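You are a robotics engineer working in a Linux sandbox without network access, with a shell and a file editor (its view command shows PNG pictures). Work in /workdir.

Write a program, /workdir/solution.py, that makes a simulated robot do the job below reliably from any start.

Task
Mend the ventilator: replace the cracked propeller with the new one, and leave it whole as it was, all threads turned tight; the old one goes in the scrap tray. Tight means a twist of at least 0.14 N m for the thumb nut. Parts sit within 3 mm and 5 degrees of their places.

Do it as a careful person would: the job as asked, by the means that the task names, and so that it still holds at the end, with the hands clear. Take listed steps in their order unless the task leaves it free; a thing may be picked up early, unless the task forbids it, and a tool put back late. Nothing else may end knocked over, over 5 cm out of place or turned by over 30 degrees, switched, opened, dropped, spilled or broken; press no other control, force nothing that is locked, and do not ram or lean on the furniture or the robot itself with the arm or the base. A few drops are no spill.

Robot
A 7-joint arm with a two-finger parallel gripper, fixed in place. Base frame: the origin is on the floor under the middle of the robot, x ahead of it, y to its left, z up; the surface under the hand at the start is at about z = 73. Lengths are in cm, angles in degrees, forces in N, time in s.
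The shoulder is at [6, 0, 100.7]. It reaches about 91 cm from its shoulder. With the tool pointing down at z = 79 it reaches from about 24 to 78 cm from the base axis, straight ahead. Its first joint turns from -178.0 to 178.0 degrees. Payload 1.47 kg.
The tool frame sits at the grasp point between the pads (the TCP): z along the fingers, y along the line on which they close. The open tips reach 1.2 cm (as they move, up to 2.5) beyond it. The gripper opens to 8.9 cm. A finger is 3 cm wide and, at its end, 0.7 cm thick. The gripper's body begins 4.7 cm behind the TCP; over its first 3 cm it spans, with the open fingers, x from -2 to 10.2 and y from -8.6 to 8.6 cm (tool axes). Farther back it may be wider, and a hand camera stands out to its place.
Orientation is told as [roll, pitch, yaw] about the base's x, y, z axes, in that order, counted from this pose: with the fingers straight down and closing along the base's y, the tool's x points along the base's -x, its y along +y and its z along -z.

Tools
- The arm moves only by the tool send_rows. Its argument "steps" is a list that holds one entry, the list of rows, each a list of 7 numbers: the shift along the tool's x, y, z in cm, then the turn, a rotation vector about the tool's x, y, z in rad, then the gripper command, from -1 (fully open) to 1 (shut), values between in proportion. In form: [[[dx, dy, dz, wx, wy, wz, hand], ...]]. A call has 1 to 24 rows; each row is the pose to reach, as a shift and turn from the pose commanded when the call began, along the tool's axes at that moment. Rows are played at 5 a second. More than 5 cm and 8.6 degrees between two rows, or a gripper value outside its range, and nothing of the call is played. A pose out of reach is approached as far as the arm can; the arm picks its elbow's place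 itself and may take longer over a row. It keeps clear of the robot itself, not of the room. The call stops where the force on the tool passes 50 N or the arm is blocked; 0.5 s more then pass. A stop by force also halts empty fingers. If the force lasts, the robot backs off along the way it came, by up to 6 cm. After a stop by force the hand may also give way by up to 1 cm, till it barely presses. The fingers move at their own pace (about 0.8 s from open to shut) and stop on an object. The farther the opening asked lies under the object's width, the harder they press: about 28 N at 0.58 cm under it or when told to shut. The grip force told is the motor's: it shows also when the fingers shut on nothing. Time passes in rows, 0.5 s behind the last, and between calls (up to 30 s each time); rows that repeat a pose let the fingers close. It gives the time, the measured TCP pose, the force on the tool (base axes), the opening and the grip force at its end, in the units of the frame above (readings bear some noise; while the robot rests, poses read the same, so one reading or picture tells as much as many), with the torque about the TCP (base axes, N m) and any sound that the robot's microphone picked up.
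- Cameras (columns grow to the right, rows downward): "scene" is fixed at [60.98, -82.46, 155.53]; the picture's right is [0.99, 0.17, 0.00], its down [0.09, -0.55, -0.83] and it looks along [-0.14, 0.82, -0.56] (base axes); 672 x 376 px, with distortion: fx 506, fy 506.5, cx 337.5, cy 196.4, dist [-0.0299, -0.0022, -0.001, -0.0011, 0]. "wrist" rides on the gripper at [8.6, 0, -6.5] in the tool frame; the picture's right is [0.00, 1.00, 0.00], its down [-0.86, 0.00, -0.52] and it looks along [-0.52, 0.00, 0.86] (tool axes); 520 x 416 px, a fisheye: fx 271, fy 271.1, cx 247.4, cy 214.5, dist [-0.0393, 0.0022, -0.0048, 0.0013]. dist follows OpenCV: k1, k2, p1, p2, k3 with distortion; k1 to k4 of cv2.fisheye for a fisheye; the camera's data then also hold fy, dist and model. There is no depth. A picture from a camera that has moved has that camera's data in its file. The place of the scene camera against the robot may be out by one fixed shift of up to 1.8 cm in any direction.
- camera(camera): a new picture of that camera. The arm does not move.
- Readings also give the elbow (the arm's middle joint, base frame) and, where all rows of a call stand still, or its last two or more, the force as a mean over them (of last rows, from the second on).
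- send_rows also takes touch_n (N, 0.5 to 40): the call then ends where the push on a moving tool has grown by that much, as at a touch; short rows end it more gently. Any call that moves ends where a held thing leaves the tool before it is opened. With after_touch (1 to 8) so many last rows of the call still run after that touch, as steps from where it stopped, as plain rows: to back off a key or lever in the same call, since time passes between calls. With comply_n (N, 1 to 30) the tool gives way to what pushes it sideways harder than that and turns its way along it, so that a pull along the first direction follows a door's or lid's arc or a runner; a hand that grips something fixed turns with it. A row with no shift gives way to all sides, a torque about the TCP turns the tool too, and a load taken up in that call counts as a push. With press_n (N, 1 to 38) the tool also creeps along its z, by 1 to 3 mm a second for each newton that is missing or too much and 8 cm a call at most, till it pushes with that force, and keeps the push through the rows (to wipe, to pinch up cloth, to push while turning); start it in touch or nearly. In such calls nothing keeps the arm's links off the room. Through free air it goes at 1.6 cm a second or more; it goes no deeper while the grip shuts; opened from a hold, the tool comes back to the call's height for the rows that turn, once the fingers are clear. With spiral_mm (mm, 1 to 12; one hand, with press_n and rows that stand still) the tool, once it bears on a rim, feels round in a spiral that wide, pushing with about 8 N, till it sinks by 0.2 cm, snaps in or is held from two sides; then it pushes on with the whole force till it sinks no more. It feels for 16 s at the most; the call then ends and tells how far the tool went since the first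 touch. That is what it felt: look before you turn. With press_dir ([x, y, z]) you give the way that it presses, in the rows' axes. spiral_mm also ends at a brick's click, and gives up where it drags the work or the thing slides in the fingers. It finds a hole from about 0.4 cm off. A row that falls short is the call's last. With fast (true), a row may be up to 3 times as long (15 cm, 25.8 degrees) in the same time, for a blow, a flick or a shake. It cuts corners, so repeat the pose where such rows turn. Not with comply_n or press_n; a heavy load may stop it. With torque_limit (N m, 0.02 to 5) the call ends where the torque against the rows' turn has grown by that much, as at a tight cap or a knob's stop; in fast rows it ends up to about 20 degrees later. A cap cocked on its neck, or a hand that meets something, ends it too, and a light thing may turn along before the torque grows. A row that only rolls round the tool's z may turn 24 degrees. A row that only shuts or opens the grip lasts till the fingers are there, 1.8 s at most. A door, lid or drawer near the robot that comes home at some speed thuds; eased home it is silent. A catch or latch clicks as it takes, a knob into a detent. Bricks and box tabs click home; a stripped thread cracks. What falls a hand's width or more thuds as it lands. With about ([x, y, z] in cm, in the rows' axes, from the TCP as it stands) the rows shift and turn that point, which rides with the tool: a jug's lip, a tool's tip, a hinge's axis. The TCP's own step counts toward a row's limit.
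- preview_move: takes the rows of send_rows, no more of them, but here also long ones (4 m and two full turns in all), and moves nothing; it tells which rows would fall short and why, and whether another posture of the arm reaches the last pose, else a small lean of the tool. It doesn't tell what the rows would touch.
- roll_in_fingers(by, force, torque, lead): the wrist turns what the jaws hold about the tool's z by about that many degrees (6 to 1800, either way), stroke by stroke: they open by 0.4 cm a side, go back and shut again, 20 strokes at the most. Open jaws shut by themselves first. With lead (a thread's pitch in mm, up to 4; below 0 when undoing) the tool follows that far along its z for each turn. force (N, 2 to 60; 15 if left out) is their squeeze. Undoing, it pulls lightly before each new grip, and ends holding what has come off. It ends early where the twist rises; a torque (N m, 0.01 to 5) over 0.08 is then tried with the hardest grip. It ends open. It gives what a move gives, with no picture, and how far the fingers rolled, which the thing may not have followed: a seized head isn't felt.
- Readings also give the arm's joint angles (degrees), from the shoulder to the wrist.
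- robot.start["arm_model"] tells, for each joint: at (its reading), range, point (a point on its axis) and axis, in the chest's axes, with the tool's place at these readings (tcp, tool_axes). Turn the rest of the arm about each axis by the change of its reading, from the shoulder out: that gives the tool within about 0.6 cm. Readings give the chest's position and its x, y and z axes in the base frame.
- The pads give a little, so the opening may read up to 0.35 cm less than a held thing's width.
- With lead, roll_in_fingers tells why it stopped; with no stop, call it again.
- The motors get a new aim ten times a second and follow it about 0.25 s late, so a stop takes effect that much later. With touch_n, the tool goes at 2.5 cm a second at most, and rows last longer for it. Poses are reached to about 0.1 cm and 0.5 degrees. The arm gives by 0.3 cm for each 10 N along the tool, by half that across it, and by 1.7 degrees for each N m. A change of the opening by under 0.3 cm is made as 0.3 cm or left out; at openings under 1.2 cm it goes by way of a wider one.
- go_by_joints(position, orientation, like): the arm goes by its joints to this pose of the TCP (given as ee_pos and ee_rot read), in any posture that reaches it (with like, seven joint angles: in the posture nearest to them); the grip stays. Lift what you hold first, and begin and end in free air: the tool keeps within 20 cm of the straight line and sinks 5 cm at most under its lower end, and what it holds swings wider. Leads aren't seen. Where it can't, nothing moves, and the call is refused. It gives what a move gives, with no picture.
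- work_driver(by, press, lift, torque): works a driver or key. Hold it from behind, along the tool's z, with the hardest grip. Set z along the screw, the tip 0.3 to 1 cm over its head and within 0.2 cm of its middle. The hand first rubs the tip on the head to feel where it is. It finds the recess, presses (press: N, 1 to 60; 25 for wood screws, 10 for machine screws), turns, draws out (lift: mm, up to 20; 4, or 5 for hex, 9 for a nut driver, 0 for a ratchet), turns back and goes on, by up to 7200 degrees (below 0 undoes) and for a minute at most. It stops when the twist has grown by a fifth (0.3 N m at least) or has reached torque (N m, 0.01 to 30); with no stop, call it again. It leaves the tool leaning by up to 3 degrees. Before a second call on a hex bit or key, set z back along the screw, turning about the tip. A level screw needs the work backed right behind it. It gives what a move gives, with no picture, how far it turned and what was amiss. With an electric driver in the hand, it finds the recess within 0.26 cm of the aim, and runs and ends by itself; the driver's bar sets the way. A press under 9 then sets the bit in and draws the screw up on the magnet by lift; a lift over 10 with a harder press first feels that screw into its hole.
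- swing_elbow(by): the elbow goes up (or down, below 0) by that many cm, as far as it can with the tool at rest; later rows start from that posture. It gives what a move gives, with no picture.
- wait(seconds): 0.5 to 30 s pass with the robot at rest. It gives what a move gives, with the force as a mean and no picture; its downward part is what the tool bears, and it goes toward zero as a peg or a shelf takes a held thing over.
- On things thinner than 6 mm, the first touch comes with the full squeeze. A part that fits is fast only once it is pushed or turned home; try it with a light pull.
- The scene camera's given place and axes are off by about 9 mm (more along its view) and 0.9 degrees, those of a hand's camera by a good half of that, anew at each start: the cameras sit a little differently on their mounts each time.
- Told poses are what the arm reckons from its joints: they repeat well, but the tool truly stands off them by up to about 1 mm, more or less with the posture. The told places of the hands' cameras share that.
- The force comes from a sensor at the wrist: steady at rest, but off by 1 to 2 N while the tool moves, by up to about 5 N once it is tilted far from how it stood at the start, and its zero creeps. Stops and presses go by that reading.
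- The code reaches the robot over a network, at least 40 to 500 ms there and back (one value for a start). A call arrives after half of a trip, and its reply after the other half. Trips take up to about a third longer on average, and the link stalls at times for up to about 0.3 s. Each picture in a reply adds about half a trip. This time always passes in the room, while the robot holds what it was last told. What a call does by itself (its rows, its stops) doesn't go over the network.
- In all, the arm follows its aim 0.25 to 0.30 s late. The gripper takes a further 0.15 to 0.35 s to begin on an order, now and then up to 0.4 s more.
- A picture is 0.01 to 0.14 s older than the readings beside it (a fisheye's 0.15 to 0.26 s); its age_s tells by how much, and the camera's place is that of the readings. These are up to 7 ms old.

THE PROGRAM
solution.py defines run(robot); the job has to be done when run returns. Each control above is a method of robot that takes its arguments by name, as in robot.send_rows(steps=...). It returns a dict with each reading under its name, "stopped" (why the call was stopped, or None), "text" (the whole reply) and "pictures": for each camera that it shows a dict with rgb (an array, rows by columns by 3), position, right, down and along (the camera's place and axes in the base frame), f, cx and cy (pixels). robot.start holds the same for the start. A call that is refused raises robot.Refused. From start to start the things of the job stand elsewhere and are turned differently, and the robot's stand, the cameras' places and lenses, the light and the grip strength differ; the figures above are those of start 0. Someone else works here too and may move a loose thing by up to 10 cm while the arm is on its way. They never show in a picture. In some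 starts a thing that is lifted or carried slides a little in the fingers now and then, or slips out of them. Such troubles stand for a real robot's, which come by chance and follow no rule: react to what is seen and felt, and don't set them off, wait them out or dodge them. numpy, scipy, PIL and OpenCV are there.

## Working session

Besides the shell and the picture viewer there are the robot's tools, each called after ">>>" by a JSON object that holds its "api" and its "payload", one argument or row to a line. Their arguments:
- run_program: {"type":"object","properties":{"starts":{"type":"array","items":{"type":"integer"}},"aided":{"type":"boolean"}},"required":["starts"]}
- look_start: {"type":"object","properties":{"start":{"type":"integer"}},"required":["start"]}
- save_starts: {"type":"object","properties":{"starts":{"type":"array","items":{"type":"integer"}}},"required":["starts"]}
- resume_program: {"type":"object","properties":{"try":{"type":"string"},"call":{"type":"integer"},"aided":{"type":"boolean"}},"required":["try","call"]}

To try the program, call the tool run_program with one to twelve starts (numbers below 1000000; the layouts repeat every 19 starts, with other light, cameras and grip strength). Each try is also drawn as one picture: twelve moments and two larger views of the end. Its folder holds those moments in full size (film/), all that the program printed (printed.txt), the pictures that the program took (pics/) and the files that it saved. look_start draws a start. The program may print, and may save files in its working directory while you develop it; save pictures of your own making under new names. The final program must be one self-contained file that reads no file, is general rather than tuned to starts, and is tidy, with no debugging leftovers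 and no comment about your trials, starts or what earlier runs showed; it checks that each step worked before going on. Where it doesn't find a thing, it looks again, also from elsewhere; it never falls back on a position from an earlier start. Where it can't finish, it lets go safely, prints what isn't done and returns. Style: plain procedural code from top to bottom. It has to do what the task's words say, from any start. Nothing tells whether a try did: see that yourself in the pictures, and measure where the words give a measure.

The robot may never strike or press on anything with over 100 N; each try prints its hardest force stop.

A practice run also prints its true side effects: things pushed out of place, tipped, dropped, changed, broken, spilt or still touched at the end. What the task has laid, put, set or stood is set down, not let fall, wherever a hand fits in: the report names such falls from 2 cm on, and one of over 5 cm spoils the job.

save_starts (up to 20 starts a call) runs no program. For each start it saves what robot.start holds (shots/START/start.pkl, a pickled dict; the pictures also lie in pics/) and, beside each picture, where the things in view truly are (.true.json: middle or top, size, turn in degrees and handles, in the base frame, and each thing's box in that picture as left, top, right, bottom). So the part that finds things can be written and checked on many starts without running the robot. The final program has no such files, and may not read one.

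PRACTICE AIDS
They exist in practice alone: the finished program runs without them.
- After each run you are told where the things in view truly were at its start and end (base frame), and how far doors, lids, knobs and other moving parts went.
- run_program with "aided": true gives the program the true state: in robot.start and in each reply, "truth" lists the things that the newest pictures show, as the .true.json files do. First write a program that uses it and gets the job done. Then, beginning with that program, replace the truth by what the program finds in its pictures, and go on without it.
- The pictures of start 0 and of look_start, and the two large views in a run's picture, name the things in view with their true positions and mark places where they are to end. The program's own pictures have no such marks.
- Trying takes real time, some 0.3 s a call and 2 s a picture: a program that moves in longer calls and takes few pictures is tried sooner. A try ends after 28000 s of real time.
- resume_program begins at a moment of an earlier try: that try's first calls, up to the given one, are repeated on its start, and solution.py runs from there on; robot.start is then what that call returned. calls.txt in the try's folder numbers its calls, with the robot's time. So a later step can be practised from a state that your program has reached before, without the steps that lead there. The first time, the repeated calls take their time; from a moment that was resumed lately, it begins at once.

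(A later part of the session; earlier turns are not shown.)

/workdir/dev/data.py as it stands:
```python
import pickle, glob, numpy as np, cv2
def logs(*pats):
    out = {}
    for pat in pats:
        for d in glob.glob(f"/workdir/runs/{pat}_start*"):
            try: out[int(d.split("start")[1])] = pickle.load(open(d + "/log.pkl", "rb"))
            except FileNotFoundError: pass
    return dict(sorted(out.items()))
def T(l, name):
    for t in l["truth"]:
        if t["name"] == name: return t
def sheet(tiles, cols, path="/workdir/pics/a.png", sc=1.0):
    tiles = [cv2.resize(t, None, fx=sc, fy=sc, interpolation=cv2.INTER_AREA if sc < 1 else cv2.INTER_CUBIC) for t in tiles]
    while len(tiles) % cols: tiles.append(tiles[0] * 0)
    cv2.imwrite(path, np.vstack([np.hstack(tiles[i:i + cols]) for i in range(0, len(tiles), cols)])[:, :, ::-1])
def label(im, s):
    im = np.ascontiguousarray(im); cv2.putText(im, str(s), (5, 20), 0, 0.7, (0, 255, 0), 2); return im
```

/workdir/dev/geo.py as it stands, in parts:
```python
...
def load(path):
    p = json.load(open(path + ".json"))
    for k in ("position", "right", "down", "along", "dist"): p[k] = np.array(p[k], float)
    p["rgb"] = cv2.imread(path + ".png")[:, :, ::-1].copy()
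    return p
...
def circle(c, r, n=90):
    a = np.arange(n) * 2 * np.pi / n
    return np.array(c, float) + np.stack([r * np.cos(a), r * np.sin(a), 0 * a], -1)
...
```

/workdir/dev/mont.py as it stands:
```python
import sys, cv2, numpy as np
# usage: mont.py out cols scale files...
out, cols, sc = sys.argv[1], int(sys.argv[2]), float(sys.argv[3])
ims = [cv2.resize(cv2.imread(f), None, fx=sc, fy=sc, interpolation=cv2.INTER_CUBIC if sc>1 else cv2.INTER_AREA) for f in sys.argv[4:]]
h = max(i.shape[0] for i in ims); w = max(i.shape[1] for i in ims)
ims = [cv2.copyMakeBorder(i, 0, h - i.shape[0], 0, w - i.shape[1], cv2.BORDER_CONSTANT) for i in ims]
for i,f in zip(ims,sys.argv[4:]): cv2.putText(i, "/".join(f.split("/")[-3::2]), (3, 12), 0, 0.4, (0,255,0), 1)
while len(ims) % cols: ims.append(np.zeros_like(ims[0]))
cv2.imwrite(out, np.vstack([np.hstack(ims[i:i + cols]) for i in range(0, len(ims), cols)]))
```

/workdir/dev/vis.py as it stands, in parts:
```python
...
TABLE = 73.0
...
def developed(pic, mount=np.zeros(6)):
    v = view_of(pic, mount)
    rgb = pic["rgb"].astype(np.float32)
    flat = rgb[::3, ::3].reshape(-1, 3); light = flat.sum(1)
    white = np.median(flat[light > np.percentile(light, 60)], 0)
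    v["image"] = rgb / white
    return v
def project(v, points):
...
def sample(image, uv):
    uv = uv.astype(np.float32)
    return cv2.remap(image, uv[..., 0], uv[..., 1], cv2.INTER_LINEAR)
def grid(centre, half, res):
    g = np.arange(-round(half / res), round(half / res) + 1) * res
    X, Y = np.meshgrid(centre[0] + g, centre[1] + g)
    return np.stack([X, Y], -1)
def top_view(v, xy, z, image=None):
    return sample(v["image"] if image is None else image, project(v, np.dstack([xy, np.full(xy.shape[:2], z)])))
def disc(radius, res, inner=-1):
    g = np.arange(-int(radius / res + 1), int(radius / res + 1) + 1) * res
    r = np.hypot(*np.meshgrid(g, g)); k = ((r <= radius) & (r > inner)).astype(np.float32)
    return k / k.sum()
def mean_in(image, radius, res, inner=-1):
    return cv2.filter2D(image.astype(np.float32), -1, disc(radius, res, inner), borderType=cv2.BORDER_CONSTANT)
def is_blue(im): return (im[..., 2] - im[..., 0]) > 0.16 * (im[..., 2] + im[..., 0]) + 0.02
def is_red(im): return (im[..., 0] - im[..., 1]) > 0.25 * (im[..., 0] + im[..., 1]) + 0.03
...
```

View /workdir/pics/a.png

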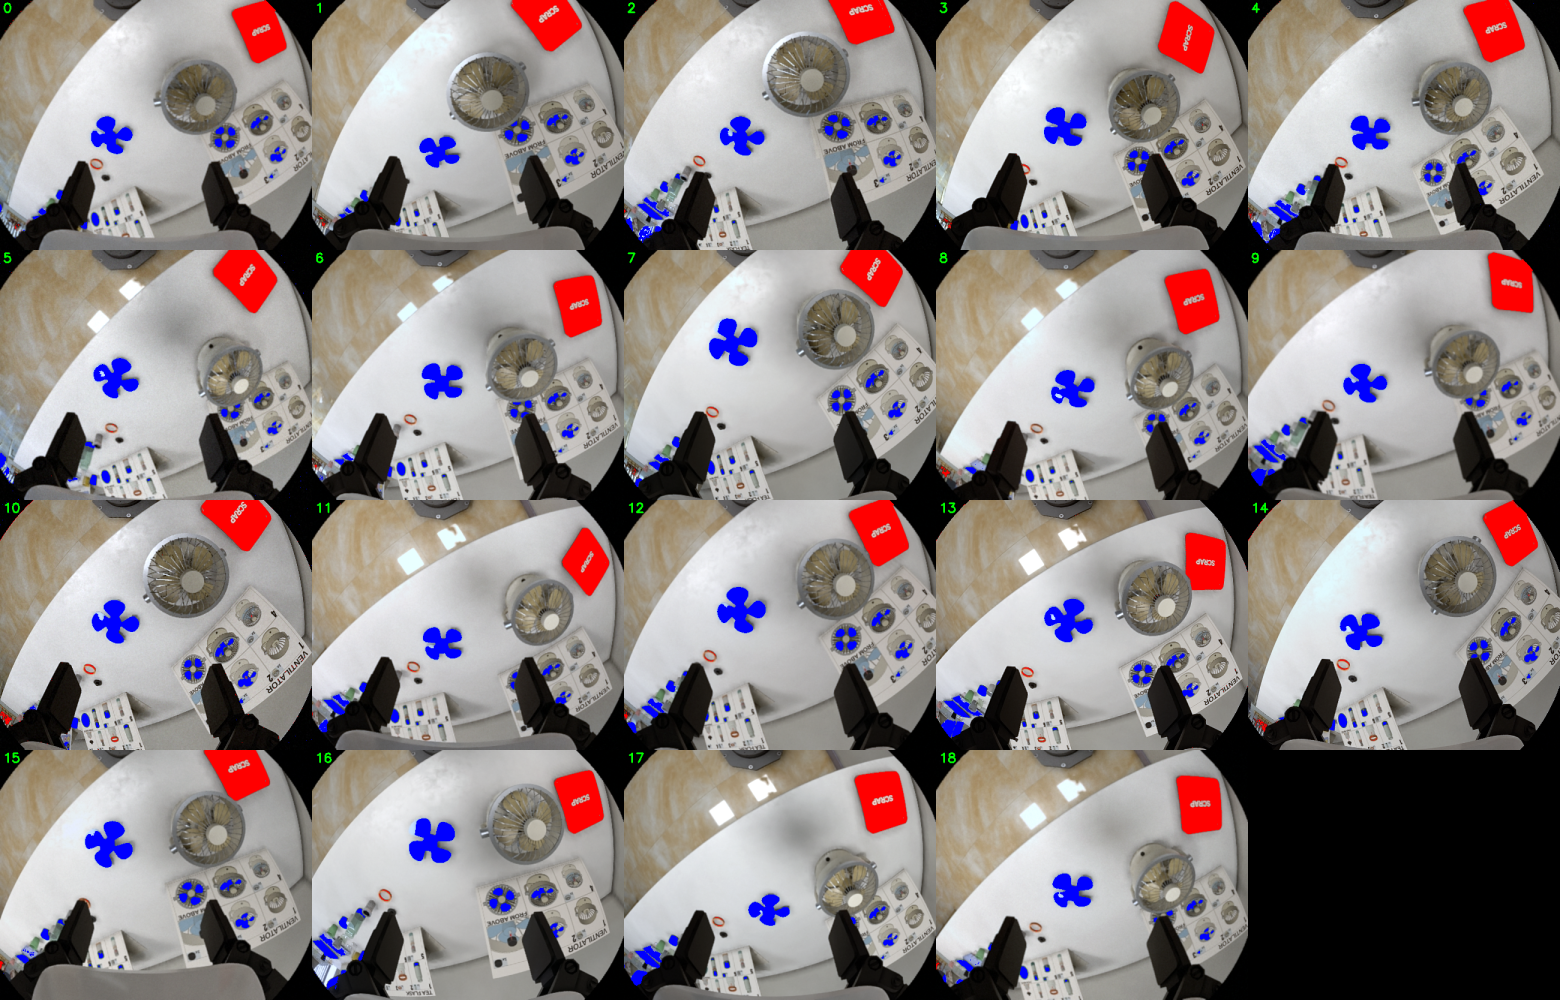

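View /workdir/pics/b.png

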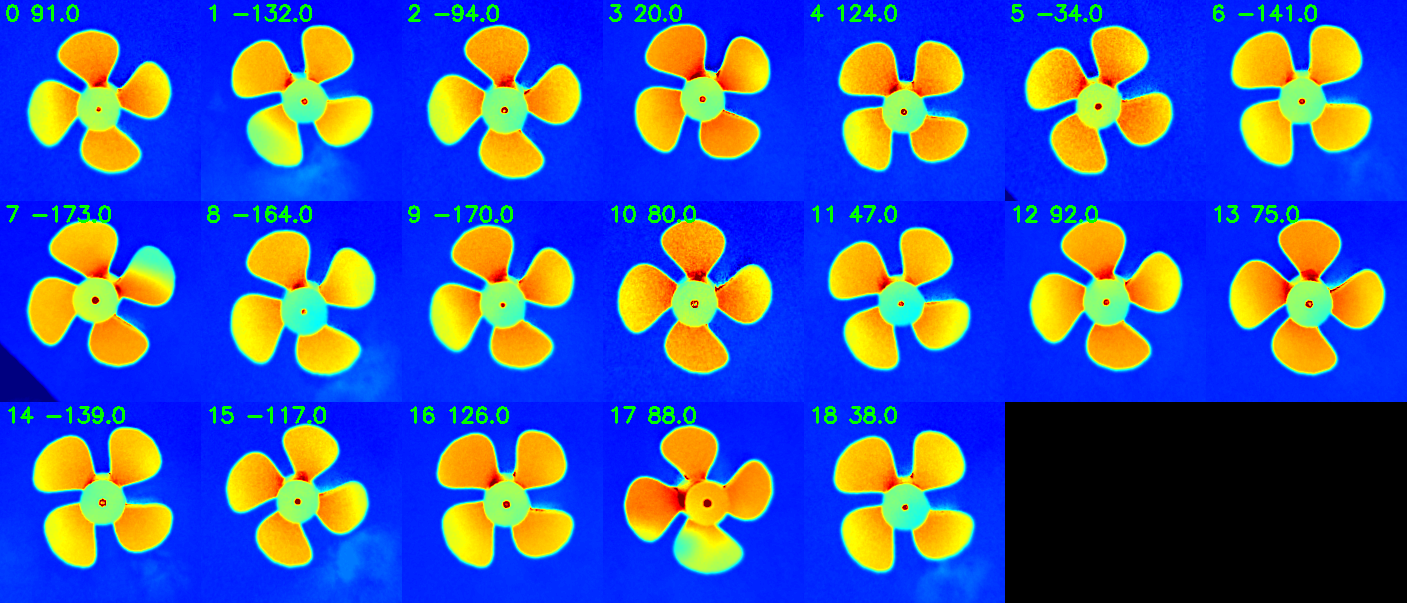

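```bash
cd /workdir; cat >> dev/vis.py <<'E'

def find_blades(v, guess, half, z=TABLE + 1.7):
    res = 0.25
    xy = grid(guess, half + 10, res)
    blue = is_blue(top_view(v, xy, z)).astype(np.float32)
    band = disc(6.8, res, 3.8)
    g = np.arange(len(band)) - len(band) // 2
    turn = 4 * np.arctan2(*np.meshgrid(g, g)[::-1])
    wave = cv2.filter2D(blue, -1, band * np.cos(turn)) + 1j * cv2.filter2D(blue, -1, band * np.sin(turn))
    score = np.minimum(mean_in(blue, 2.6, res), 1.5 * mean_in(blue, 7.0, res, 2.6)) + np.abs(wave) - 3 * mean_in(blue, 10, res, 8.5)
    score[np.linalg.norm(xy - guess[:2], axis=2) > half] = 0
    i = np.unravel_index(score.argmax(), score.shape)
    return xy[i], np.degrees(np.angle(wave[i])) / 4, score[i], score[np.linalg.norm(xy - xy[i], axis=2) > 8].max()
def find_tray(v, guess, half):
    res = 0.2
    xy = grid(guess, half + 14, res)
    top = top_view(v, xy, TABLE + 2.5)
    red = (is_red(top) & (top[..., 0] > 0.1)).astype(np.uint8)
    red = cv2.morphologyEx(red, cv2.MORPH_OPEN, np.ones((3, 3), np.uint8))
    count, labels, stats, _ = cv2.connectedComponentsWithStats(red)
    if count < 2: return None
    k = 1 + stats[1:, 4].argmax()
    centre, size, angle = cv2.minAreaRect(xy[labels == k].astype(np.float32))
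    return np.array(centre), size, angle, stats[k, 4] * res * res
E
cat > dev/t7.py <<'E'
import sys, time; sys.path.insert(0,'/workdir/dev')
from data import *; from vis import *
np.set_printoptions(precision=2, suppress=True, linewidth=200)
L=logs('012','013'); M=pickle.load(open('/workdir/dev/mounts.pkl','rb'))
for s,l in L.items():
    out=[]
    for k in (0,1,2,5,7):
        v=developed(l[k]['pic'], M[s]); t=T(l[k],'new propeller')
        if t is None: out.append('-'); continue
        p,y,a,b=find_blades(v,l[k]['p'],45)
        out.append(f"{p-t['centre'][:2]} {(y-t['yaw']+45)%90-45:.0f} {a:.2f} {b:.2f}")
    print(s,' | '.join(out))
for s,l in L.items():
    out=[]
    for k in (0,1,10):
        v=developed(l[k]['pic'], M[s]); t=T(l[k],'scrap tray')
        c,sz,an,ar=find_tray(v,l[k]['p'],40)
        out.append(f"{c-t['centre'][:2]} {np.array(sz)} {(an-t['yaw']+45)%90-45:.0f} {ar:.0f}")
    print(s,' | '.join(out))
E
python3 dev/t7.py
```

```text
0 [-1.35  0.06] 11 1.22 0.40 | [-0.51 -0.05] 12 1.22 0.41 | [-0.11 -0.24] 11 1.18 0.30 | [0.23 0.16] 12 1.21 0.00 | [-0.25  0.02] 11 1.18 0.13
1 [-3.13  1.88] 1 0.58 0.42 | [0.16 0.  ] 12 1.21 0.36 | [-0.18  0.29] 9 1.18 0.35 | [-0.11  0.23] 14 1.22 0.00 | [-0.15  0.06] 11 1.16 0.03
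2 [-0.69  0.12] 11 1.20 0.44 | [-0.33  0.27] 11 1.22 0.39 | [ 0.23 -0.1 ] 11 1.19 0.18 | [0.2 0.2] 12 1.22 0.00 | [-0.04  0.08] 11 1.18 0.10
3 [-0.14 -0.25] 12 1.24 0.32 | [ 0.11 -0.26] 11 1.22 0.46 | [ 0.27 -0.24] 10 1.20 0.58 | [-0.01  0.23] 12 1.21 0.00 | [-0.19  0.25] 10 1.19 0.11
4 [-1.69  0.1 ] 12 1.24 0.25 | [-1.08 -0.23] 12 1.22 0.43 | [ 0.06 -0.22] 11 1.17 0.57 | [ 0.19 -0.03] 14 1.18 0.00 | [-0.24  0.03] 12 1.19 0.09
5 [-0.7  -0.05] 12 1.23 0.07 | [-0.28  0.19] 11 1.21 0.13 | [ 0.22 -0.15] 11 1.19 0.33 | [-0.02  0.27] 13 1.21 0.00 | [-0.21 -0.01] 11 1.20 0.19
6 [-0.68 -0.08] 13 1.24 0.28 | [-0.32 -0.06] 11 1.22 0.35 | [ 0.24 -0.18] 11 1.18 0.55 | [0.25 0.2 ] 13 1.20 0.00 | [-0.24  0.  ] 11 1.18 0.01
7 [-0.49 -0.34] 11 1.23 0.41 | [-0.22 -0.51] 9 1.20 0.46 | [-0.02 -0.22] 11 1.19 0.36 | [0.57 0.21] 13 1.19 0.00 | [-0.29  0.03] 11 1.20 0.04
8 [-0.3  -0.61] 13 1.24 0.00 | [-0.52 -0.41] 8 1.19 0.33 | [-0.21 -0.23] 7 1.16 0.37 | [0.27 0.17] 11 1.17 0.00 | [-0.83  0.53] 10 1.00 0.01
9 [-0.54 -0.3 ] 14 1.22 0.34 | [-0.24  0.05] 12 1.23 0.32 | [ 0.23 -0.19] 10 1.19 0.29 | [0.49 0.  ] 11 1.14 0.00 | [-0.05  0.02] 11 1.18 0.00
10 [-0.53 -0.29] 12 1.22 0.23 | [-0.26  0.02] 12 1.23 0.43 | [0.07 0.02] 11 1.19 0.45 | [-0.01  0.27] 12 1.22 0.00 | [-0.28 -0.2 ] 11 1.18 0.02
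11 [-0.54 -0.21] 14 1.22 0.00 | [-0.46 -0.33] 12 1.22 0.05 | [-0.09 -0.08] 14 1.16 0.43 | [0.16 0.3 ] 14 1.20 0.00 | [-0.68  0.81] 10 0.99 0.01
12 [-0.34 -0.12] 12 1.24 0.42 | [-0.01 -0.12] 11 1.23 0.45 | [0.24 0.03] 10 1.19 0.44 | [0.24 0.49] 11 1.23 0.00 | [-0.01  0.14] 10 1.19 0.03
13 [-0.2  -0.34] 12 1.24 0.03 | [-0.08 -0.13] 11 1.20 0.42 | [ 0.36 -0.21] 12 1.19 0.44 | [-0.04  0.2 ] 13 1.20 0.00 | [-0.25 -0.21] 11 1.18 0.03
14 [-0.23  0.29] 12 1.22 0.32 | [-0.15  0.05] 10 1.20 0.40 | [-0.02  0.06] 10 1.16 0.29 | [0.05 0.53] 13 1.22 0.00 | [-0.28 -0.07] 11 1.18 0.12
15 [-0.84  0.27] 13 1.24 0.28 | [-0.28  0.15] 13 1.21 0.40 | [0.21 0.17] 12 1.18 0.54 | [0.05 0.26] 13 1.20 0.00 | [-0.27  0.01] 11 1.19 0.01
16 [-0.24 -0.01] 9 1.23 0.40 | [0.25 0.05] 9 1.20 0.45 | [ 0.43 -0.06] 11 1.20 0.49 | [0.21 0.53] 12 1.21 0.00 | [-0.1  -0.02] 11 1.20 0.00
17 [-4.17 -0.01] -8 0.43 0.00 | [-0.46  0.12] 12 1.21 0.00 | [-0.01  0.1 ] 11 1.23 0.38 | [-0.3  -0.03] 11 1.16 0.00 | [-0.09  0.12] 11 1.23 0.00
18 [-0.61 -0.79] 12 1.22 0.00 | [-0.23 -0.35] 12 1.22 0.08 | [0.02 0.18] 12 1.12 0.40 | [0.23 0.26] 14 1.16 0.00 | [-0.73  0.28] 10 1.11 0.00Traceback (most recent call last):
  File "/workdir/dev/t7.py", line 18, in <module>
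    out.append(f"{c-t['centre'][:2]} {np.array(sz)} {(an-t['yaw']+45)%90-45:.0f} {ar:.0f}")
                    ~^^^^^^^^^^
TypeError: 'NoneType' object is not subscriptable
```

```bash
cd /workdir; cat >> dev/vis.py <<'E'

def bare_table(v, xy, res):
    """Cells of the map that this picture shows as plain, pale surface."""
    uv = project(v, np.dstack([xy, np.full(xy.shape[:2], TABLE)]))
    smooth = cv2.GaussianBlur(v["image"], (0, 0), 1.2)
    light = np.log(smooth.mean(2) + 0.02)
    edge = np.hypot(cv2.Sobel(light, -1, 1, 0), cv2.Sobel(light, -1, 0, 1)) / 8
    tint = np.ptp(smooth, axis=2) / (smooth.max(2) + 0.02)
    plain = (edge < 0.025) & (tint < 0.2) & (smooth.mean(2) > 0.3)
    plain = cv2.erode(plain.astype(np.uint8), np.ones((3, 3), np.uint8)).astype(np.float32)
    return (sample(plain, uv) > 0.5)
E
cat > dev/t8.py <<'E'
import sys, time; sys.path.insert(0,'/workdir/dev')
from data import *; from vis import *
np.set_printoptions(precision=2, suppress=True, linewidth=200)
L=logs('012','013'); M=pickle.load(open('/workdir/dev/mounts.pkl','rb'))
for s,l in L.items():
    out=[]
    for k in (0,1,10):
        v=developed(l[k]['pic'], M[s]); t=T(l[k],'scrap tray')
        if t is None: out.append('-'); continue
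        c,sz,an,ar=find_tray(v,l[k]['p'],40)
        out.append(f"{c-t['centre'][:2]} {np.array(sz)} {(an-t['yaw']+45)%90-45:.0f} {ar:.0f}")
    print(s,' | '.join(out))
tiles=[]
for s,l in L.items():
    res=0.4; xy=grid([45,15],52,res)
    cnt=np.zeros(xy.shape[:2])
    for k in (0,1,2,6,7,8):
        v=developed(l[k]['pic'],M[s]); cnt+=bare_table(v,xy,res)
    im=cv2.applyColorMap((cnt*42).astype(np.uint8),cv2.COLORMAP_JET)[...,::-1].copy()
    va=np.array(T(l[0],'ventilator')['centre'])
    px=lambda p:(int((p[0]-xy[0,0,0])/res),int((p[1]-xy[0,0,1])/res))
    cv2.circle(im,px(va),int(10.8/res),(255,255,255),1); cv2.circle(im,px([6,0]),int(69/res),(255,255,255),1)
    tiles.append(label(im[::-1].copy(),s))
sheet(tiles,5,sc=1.15)
E
python3 dev/t8.py
```

```text
0 [ 0.01 -0.49] [18.51 18.82] -0 325 | - | [-0.12  0.02] [18.46 18.61] -0 187
1 [-0.03  0.02] [18.61 18.67] 0 322 | - | [-0.08  0.16] [18.72 18.87] 0 127
2 [ 0.01 -0.1 ] [18.66 18.63] -0 323 | - | [-0.11  0.05] [18.66 18.83] -0 234
3 [0.36 0.03] [19.11 18.76] -1 336 | - | [0.12 0.2 ] [18.81 18.76] -1 223
4 [-0.04 -0.52] [18.42 18.52] -1 318 | - | [-0.08  0.14] [18.33 18.33] 0 162
5 [-0.13 -0.02] [18.76 18.67] -0 325 | - | [-0.16  0.15] [18.7  18.83] -0 133
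6 [-0.09 -0.29] [18.84 18.82] -0 329 | - | [-0.02  0.26] [18.59 18.7 ] -0 150
7 [ 0.05 -0.26] [18.71 18.62] -1 326 | - | [-0.1   0.01] [18.74 18.76] -1 182
8 [ 0.09 -0.05] [19.   18.94] -0 335 | - | [-0.1   0.04] [18.8  19.01] -0 167
9 [ 0.29 -0.33] [18.47 18.88] -0 324 | - | [0.04 0.16] [18.57 18.71] -0 269
10 [-0.04  0.12] [18.8  18.79] -0 331 | - | [-0.29  0.05] [18.89 18.97] -1 140
11 - | - | [-0.11  0.05] [18.65 18.63] -0 287
12 [0.13 0.23] [18.89 18.98] -0 335 | - | [-0.03  0.15] [18.78 18.93] -0 238
13 [ 0.19 -0.34] [18.94 19.34] 0 342 | - | [-0.03  0.01] [18.67 18.85] 0 283
14 [-0.11 -0.04] [19.04 19.12] 0 341 | - | [-0.08  0.12] [18.8  18.96] 0 141
15 [ 0.09 -0.23] [18.38 18.55] -1 315 | - | [-0.11  0.18] [18.43 18.49] -1 149
16 [ 0.11 -0.14] [19.03 19.01] -0 337 | - | [0.04 0.07] [18.87 18.93] -0 244
17 [-0.21 -0.2 ] [18.83 18.76] 0 329 | - | [-0.15  0.16] [18.65 18.79] 0 129
18 [ 0.1  -0.25] [18.76 18.94] -0 329 | - | [-0.12  0.07] [18.65 18.84] -0 152
```

View /workdir/pics/a.png

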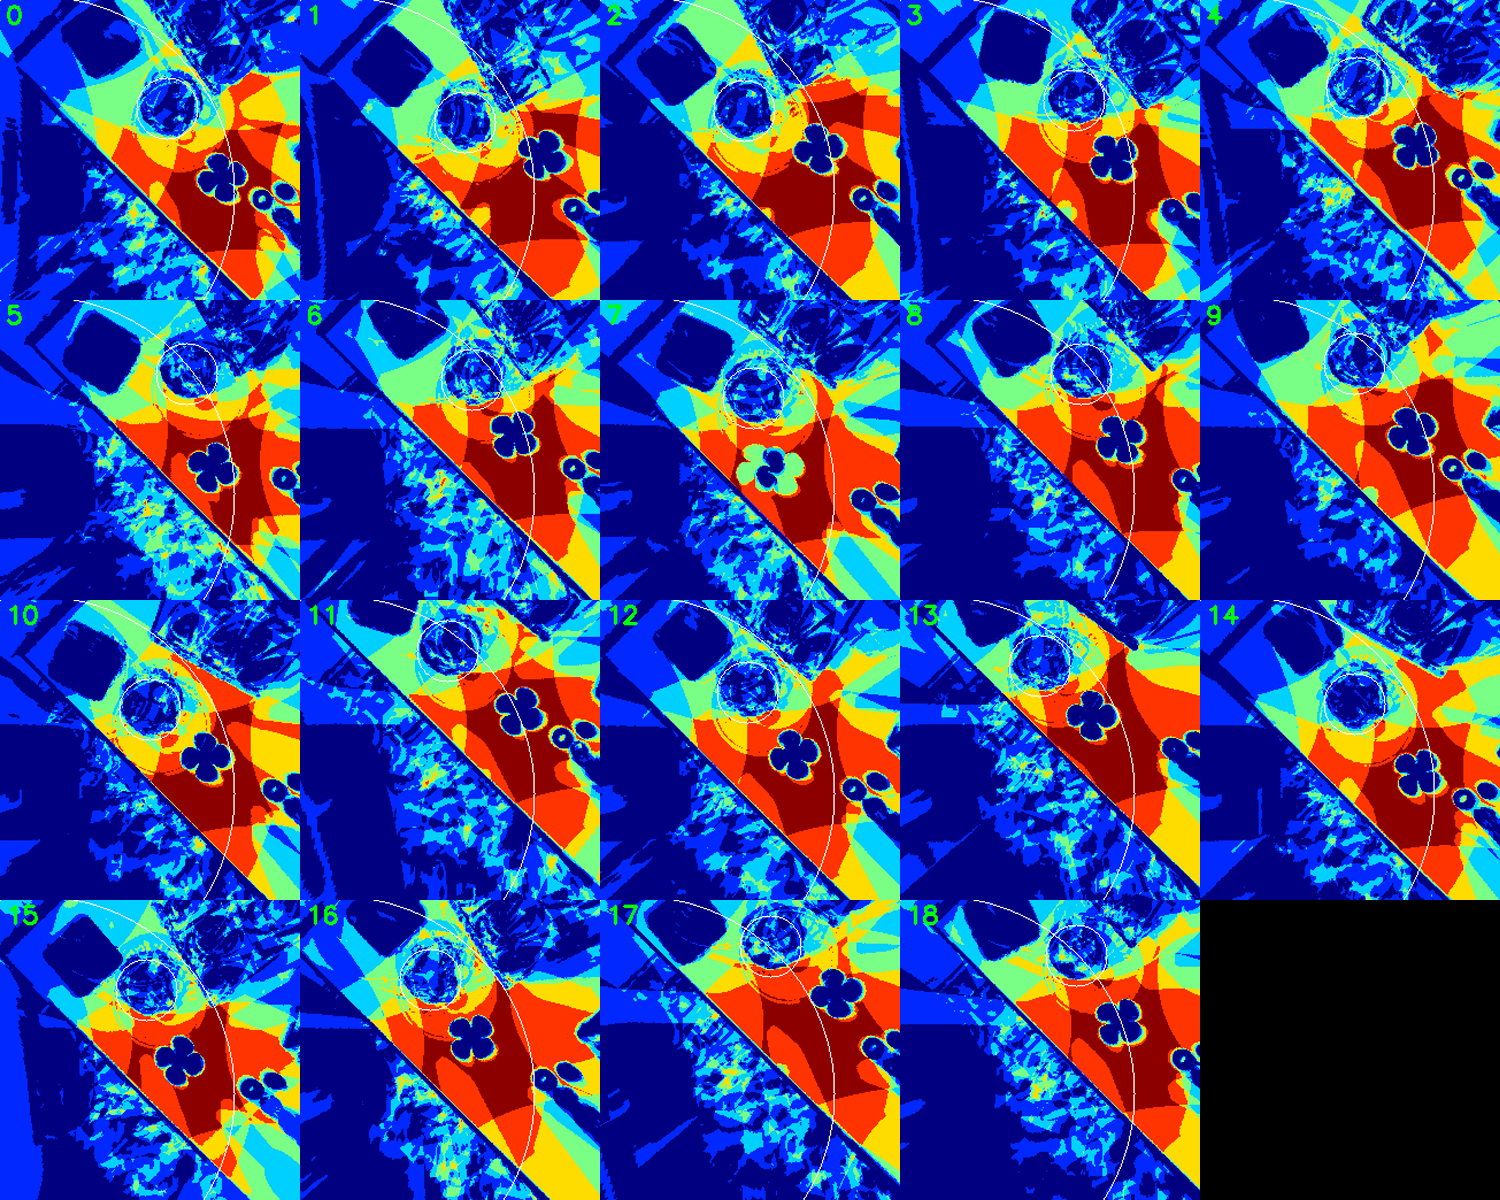

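```bash
cd /workdir; cat > dev/t9.py <<'E'
import sys, time; sys.path.insert(0,'/workdir/dev')
from data import *; from vis import *
np.set_printoptions(precision=2, suppress=True, linewidth=200)
L=logs('012','013'); M=pickle.load(open('/workdir/dev/mounts.pkl','rb'))
SH=np.array([6.,0])
tiles=[]
for s,l in L.items():
    res=0.4; xy=grid([45,15],52,res)
    va=np.array(T(l[8],'ventilator')['centre'][:2]); pr=np.array(T(l[7],'new propeller')['centre'][:2])
    cnt=np.zeros(xy.shape[:2])
    whites=[]
    for k in (0,1,2,6,7,8):
        v=developed(l[k]['pic'],M[s])
        b=bare_table(v,xy,res).astype(np.uint8)
        b=cv2.morphologyEx(b,cv2.MORPH_OPEN,(disc(1.5,res)>0).astype(np.uint8))
        n,lab=cv2.connectedComponents(b,connectivity=4)
        d=np.linalg.norm(xy-pr,axis=2); ring=lab[(d>9)&(d<13)&(b>0)]
        cnt+=lab==np.bincount(ring).argmax()
        w=(l[k]['pic']['rgb'][200,260].astype(float)+1e-6)/(v['image'][200,260]+1e-9); whites.append(w[[0,2]]/w[1])
    free=(cnt>=2)
    dist=lambda p:np.linalg.norm(xy-p,axis=2)
    room=cv2.distanceTransform(np.pad(free,1).astype(np.uint8),cv2.DIST_L2,5)[1:-1,1:-1]*res
    sc=np.minimum.reduce([room-9.2,dist(va)-21,dist(pr)-18,(69-dist(SH)),dist(SH)-30])
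    i=np.unravel_index((np.minimum(sc,2.5)-0.01*dist(va)).argmax(),sc.shape); g=xy[i]
    sn=np.minimum.reduce([room-3,dist(va)-21,dist(pr)-12,dist(g)-13.5,(68-dist(SH)),dist(SH)-30])
    j=np.unravel_index((np.minimum(sn,2.5)-0.01*dist(va)).argmax(),sc.shape); nn=xy[j]
    print(s,g,round(sc[i],1),nn,round(sn[j],1),np.ptp(whites,axis=0))
    im=cv2.applyColorMap((cnt*42).astype(np.uint8),cv2.COLORMAP_JET)[...,::-1].copy()
    px=lambda p:(int((p[0]-xy[0,0,0])/res),int((p[1]-xy[0,0,1])/res))
    cv2.circle(im,px(va),int(10.8/res),(255,255,255),1); cv2.circle(im,px([6,0]),int(69/res),(255,255,255),1)
    cv2.circle(im,px(g),int(9.2/res),(255,255,255),2); cv2.circle(im,px(nn),int(1.5/res),(255,255,255),2)
    tiles.append(label(im[::-1].copy(),s))
sheet(tiles,5,sc=1.15)
E
python3 dev/t9.py
```

```text
0 [50.6  6.6] 1.4 [27.8 27. ] 2.5 [0.02 0.03]
1 [57.8  2.6] 2.6 [44.6 47.8] 2.6 [0.03 0.03]
2 [64.6 -5. ] 2.6 [51.8  7. ] 2.5 [0.02 0.03]
3 [67.8 -8.6] 2.6 [31.8 24.2] 2.5 [0.01 0.02]
4 [70.6 -4.2] 2.7 [53.  13.8] 2.5 [0.01 0.03]
5 [51.4 20.2] 1.2 [37. 31.] 2.6 [0.02 0.02]
6 [72.6  0.6] 2.3 [49.  16.2] 2.5 [0.02 0.02]
7 [66.2 20.6] 2.6 [63.   4.6] 2.7 [0.01 0.02]
8 [73.  -1.4] 2.0 [41.8 22.6] 2.5 [0.03 0.02]
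9 [44.6 21.8] 2.5 [25.  36.6] 2.5 [0.01 0.02]
10 [72.2 -6.6] 2.5 [51.   6.2] 2.5 [0.02 0.03]
11 [72.2  7.8] 2.3 [21.  50.2] 2.5 [0.05 0.03]
12 [65.8 -6.6] 2.5 [40.2 11.8] 2.5 [0.02 0.01]
13 [71.   9.8] 2.6 [55.8 13.8] 1.5 [0.02 0.02]
14 [ 71.4 -13. ] 2.0 [46.6  7.8] 2.5 [0.01 0.02]
15 [65.8 -6.6] 2.6 [39. 13.] 2.5 [0.02 0.02]
16 [59.8 -0.2] 2.6 [35.4 16.2] 2.5 [0.02 0.01]
17 [52.6 27.8] 2.5 [31.8 39.8] 2.5 [0.02 0.02]
18 [73.   5.4] 1.5 [31.4 42.2] 2.5 [0.03 0.02]
```

View /workdir/pics/a.png

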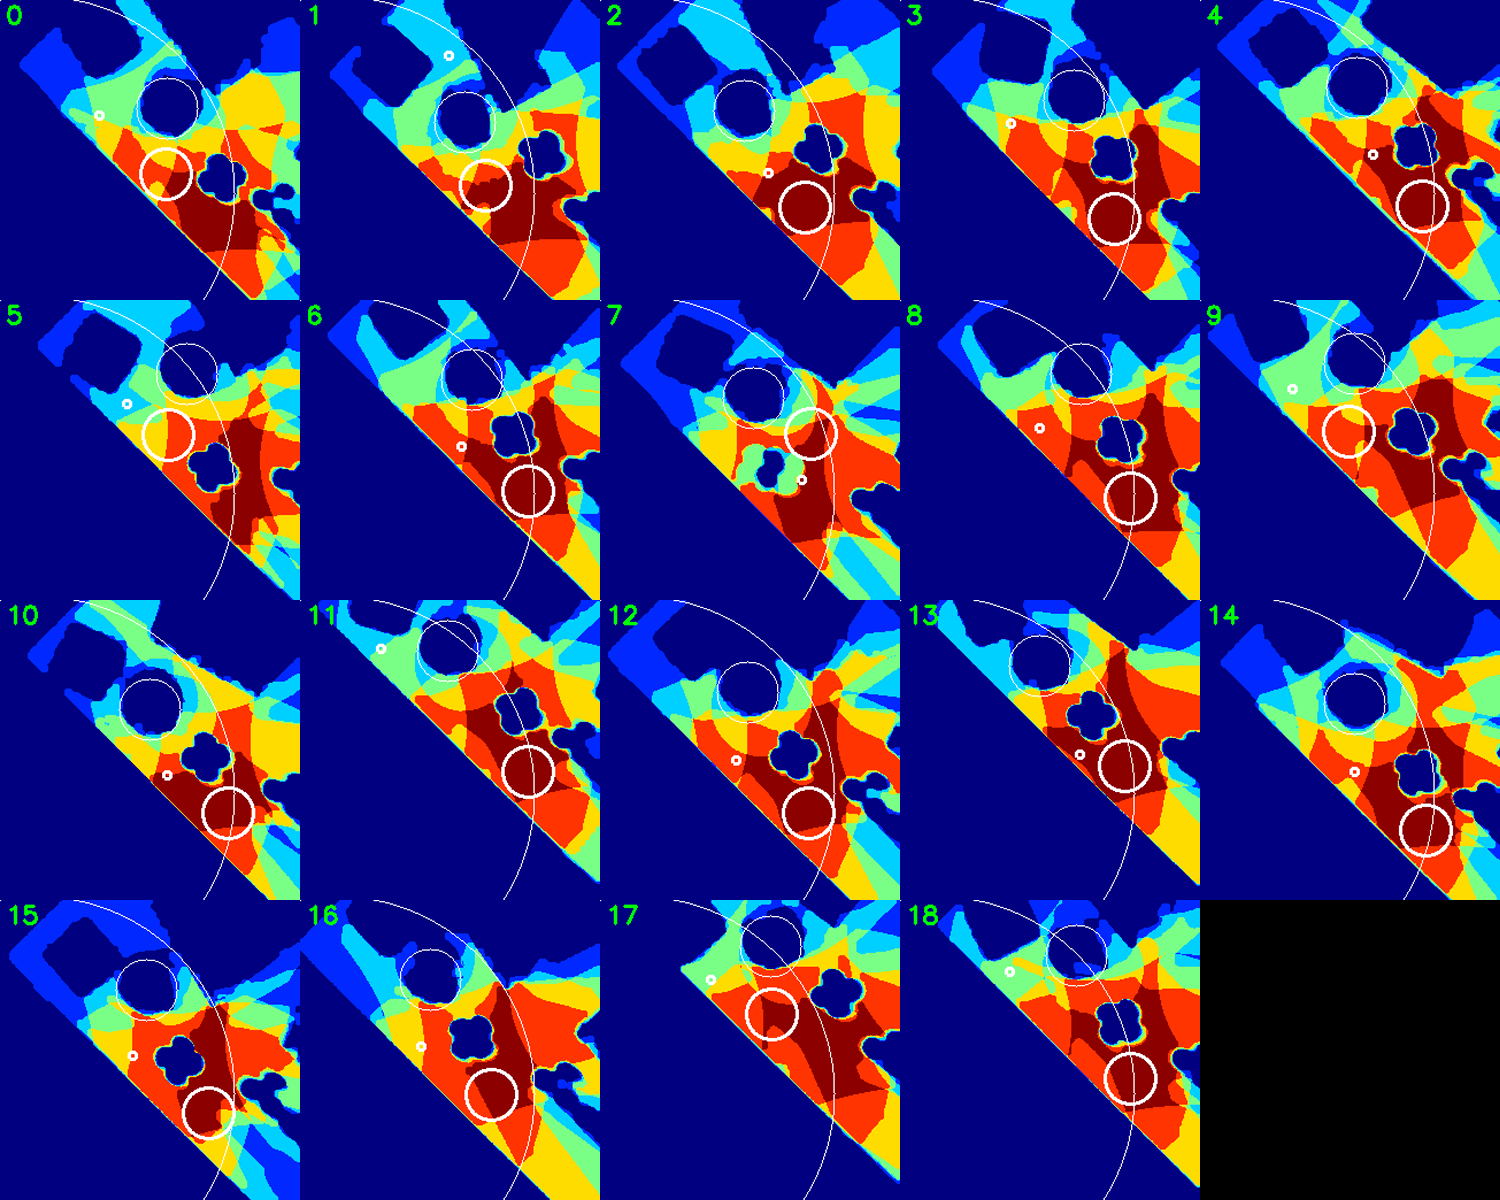

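```bash
cd /workdir; for r in 003 004 005 006 007 008 009 010 011; do echo $r $(ls runs/${r}_start0/pics | grep wrist.png); done; python3 dev/mont.py pics/a.png 4 0.75 $(ls runs/004_start0/pics/*wrist.png runs/006_start0/pics/*wrist.png runs/007_start0/pics/*wrist.png runs/009_start0/pics/*wrist.png | grep -v 000_ | head -20); cat dev/e4.py dev/e5.py dev/e6.py dev/e7.py | head -150
```

```text
003 000_wrist.png 034_wrist.png 041_wrist.png
004 051_wrist.png 053_wrist.png 056_wrist.png 058_wrist.png 062_wrist.png 066_wrist.png 069_wrist.png 072_wrist.png
005 074_wrist.png 078_wrist.png 081_wrist.png 084_wrist.png 086_wrist.png 088_wrist.png
006 090_wrist.png 093_wrist.png 096_wrist.png 098_wrist.png 101_wrist.png 104_wrist.png 108_wrist.png 113_wrist.png 117_wrist.png 121_wrist.png 123_wrist.png 126_wrist.png 134_wrist.png
007 136_wrist.png 138_wrist.png 143_wrist.png 145_wrist.png 147_wrist.png 149_wrist.png 158_wrist.png 160_wrist.png 162_wrist.png 165_wrist.png
008 166_wrist.png
009 167_wrist.png 171_wrist.png 184_wrist.png 186_wrist.png 188_wrist.png 191_wrist.png 194_wrist.png 197_wrist.png
010 198_wrist.png 204_wrist.png 217_wrist.png 220_wrist.png 231_wrist.png 234_wrist.png
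011 199_wrist.png 214_wrist.png 216_wrist.png 223_wrist.png 238_wrist.png
def run(robot):
    begin(robot, 0.0)
    v = np.array([51.2, 29.4])
    show("m", move([*v, 88.3], [0, 0, -50]))
    for k in range(8):
        r = note(robot.roll_in_fingers(by=-360, force=25, lead=-1.25)); sync(); show("roll", r)
        t = truth(cam(), "thumb nut"); print(t)
        if r["finger_gap"] < 3.2 and r["grip_force"] > 5: break
    S["hand"] = 1.0
    show("m", move(S["p"] + [0, 0, 3], [0, 0, -50])); tell(cam())
    show("m", move(S["p"] + [0, 0, 4], [0, 0, -50])); tell(cam())
def run(robot):
    begin(robot, 1.0)
    v = np.array([51.2, 29.4]); q = [52, 9]; n = [70.1, 5.3]
    show("m", move([*q, 96.5], [0, 0, -50]))
    show("m", move([*q, 78], [0, 0, -50])); cam()
    show("touch", move([*q, 75], [0, 0, -50], step=0.25, touch_n=2))
    show("g", grip(5)); print(truth(cam(), "thumb nut"))
    show("m", move([*q, 84], [0, 0, -50])); cam()
    show("m", move([*n, 84], [0, 0, -50])); cam()
    for yaw in (-44, -66, -89, -111):
        show("m", move([*n, 80], [0, 0, yaw]))
        show("touch", move([*n, 75.7], [0, 0, yaw], step=0.25, touch_n=1.5)); print(truth(cam(), "new propeller"))
        show("m", move([*n, 80], [0, 0, yaw]))
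    show("m", move([*n, 96], [0, 0, -31]))
    show("m", move([*v, 96], [0, 0, -31])); cam()
    show("m", move([*v, 90], [0, 0, -31])); cam()
    show("m", move([*v, 86.4], [0, 0, -31], touch_n=2)); cam()
    show("g", grip(0))
    for z in (86.7, 87, 87.5, 88.5, 90):
        show("pull", move([v[0], v[1], z], [0, 0, -31], step=0.2))
    show("m", move([*v, 96], [0, 0, -31])); tell(cam())
def run(robot):
    begin(robot, 1.0)
    v = np.array([51.2, 29.4]); q = [52, 8.9]; n = [70.1, 5.3]; t = [28, 53.3]
    show("m", move([*t, 96], [0, 0, -31])); cam()
    show("m", move([*t, 80], [0, 0, -31]))
    show("touch", move([*t, 76], [0, 0, -31], step=0.25, touch_n=2))
    show("g", grip(5.6)); print(truth(cam(), "cracked propeller"))
    show("m", move([*t, 96], [0, 0, -31])); cam()
    show("m", move([*v, 96], [0, 0, -31])); cam()
    show("m", move([*v, 89], [0, 0, -31])); cam()
    show("m", move([*v, 96], [0, 0, -31]))
    show("m", move([*n, 96], [0, 0, -44]))
    show("m", move([*n, 80], [0, 0, -44]))
    show("m", move([*n, 77.4], [0, 0, -44], touch_n=2))
    show("g", grip(0))
    show("m", move([*n, 94], [0, 0, -44]))
    show("m", move([*v, 94], [0, 0, -31])); print(truth(cam(), "new propeller"))
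    show("m", move([*v, 91.2], [0, 0, -31])); print(truth(cam(), "new propeller"))
    show("touch", move([*v, 85.5], [0, 0, -31], step=0.25, touch_n=3)); print(truth(cam(), "new propeller"))
    show("press", send([[0, 0, 0, 0, 0, 0, 1]] * 5, press_n=10, spiral_mm=4)); print(truth(cam(), "new propeller"))
def fine(p, rpy):
    for _ in range(3):
        sync(); r = move(p, rpy)
        if np.linalg.norm(S["p"] - p) < 0.04: break
    return r
def run(robot):
    begin(robot, 1.0); show("start", robot.start) if "ee_pos" in robot.start else print(robot.start.keys())
    v = np.array([51.2, 29.4]); q = [52, 8.9]; n = [70.1, 5.1]; t = [28, 53.3]
    show("w", wait()); sync()
    show("g", grip(5.6))
    show("m", move([*v, 96], [0, 0, -31])); print(truth(cam(), "new propeller"))
    show("m", move([*q, 96], [0, 0, -31]))
    show("m", move([*q, 80], [0, 0, -31]))
    show("m", fine([*q, 76.1], [0, 0, -31]))
    show("g", grip(0))
    show("m", move([*q, 94], [0, 0, -31], step=2))
    if S["r"]["finger_gap"] < 2: return
    show("m", move([*v, 94], [0, 0, -31]))
    show("m", fine([*v, 90.2], [0, 0, -31])); print(truth(cam(), "thumb nut"))
    show("touch", move([*v, 87], [0, 0, -31], step=0.2, touch_n=3)); print(truth(cam(), "thumb nut"))
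    show("press", send([[0, 0, 0, 0, 0, 0, 1]] * 5, press_n=5)); print(truth(cam(), "thumb nut"))
    for k in range(5):
        r = note(robot.roll_in_fingers(by=720, force=25, lead=1.25, torque=0.25)); sync(); show("roll", r)
        t = truth(cam(), "thumb nut"); print(t)
        if r["stopped"]: break
```

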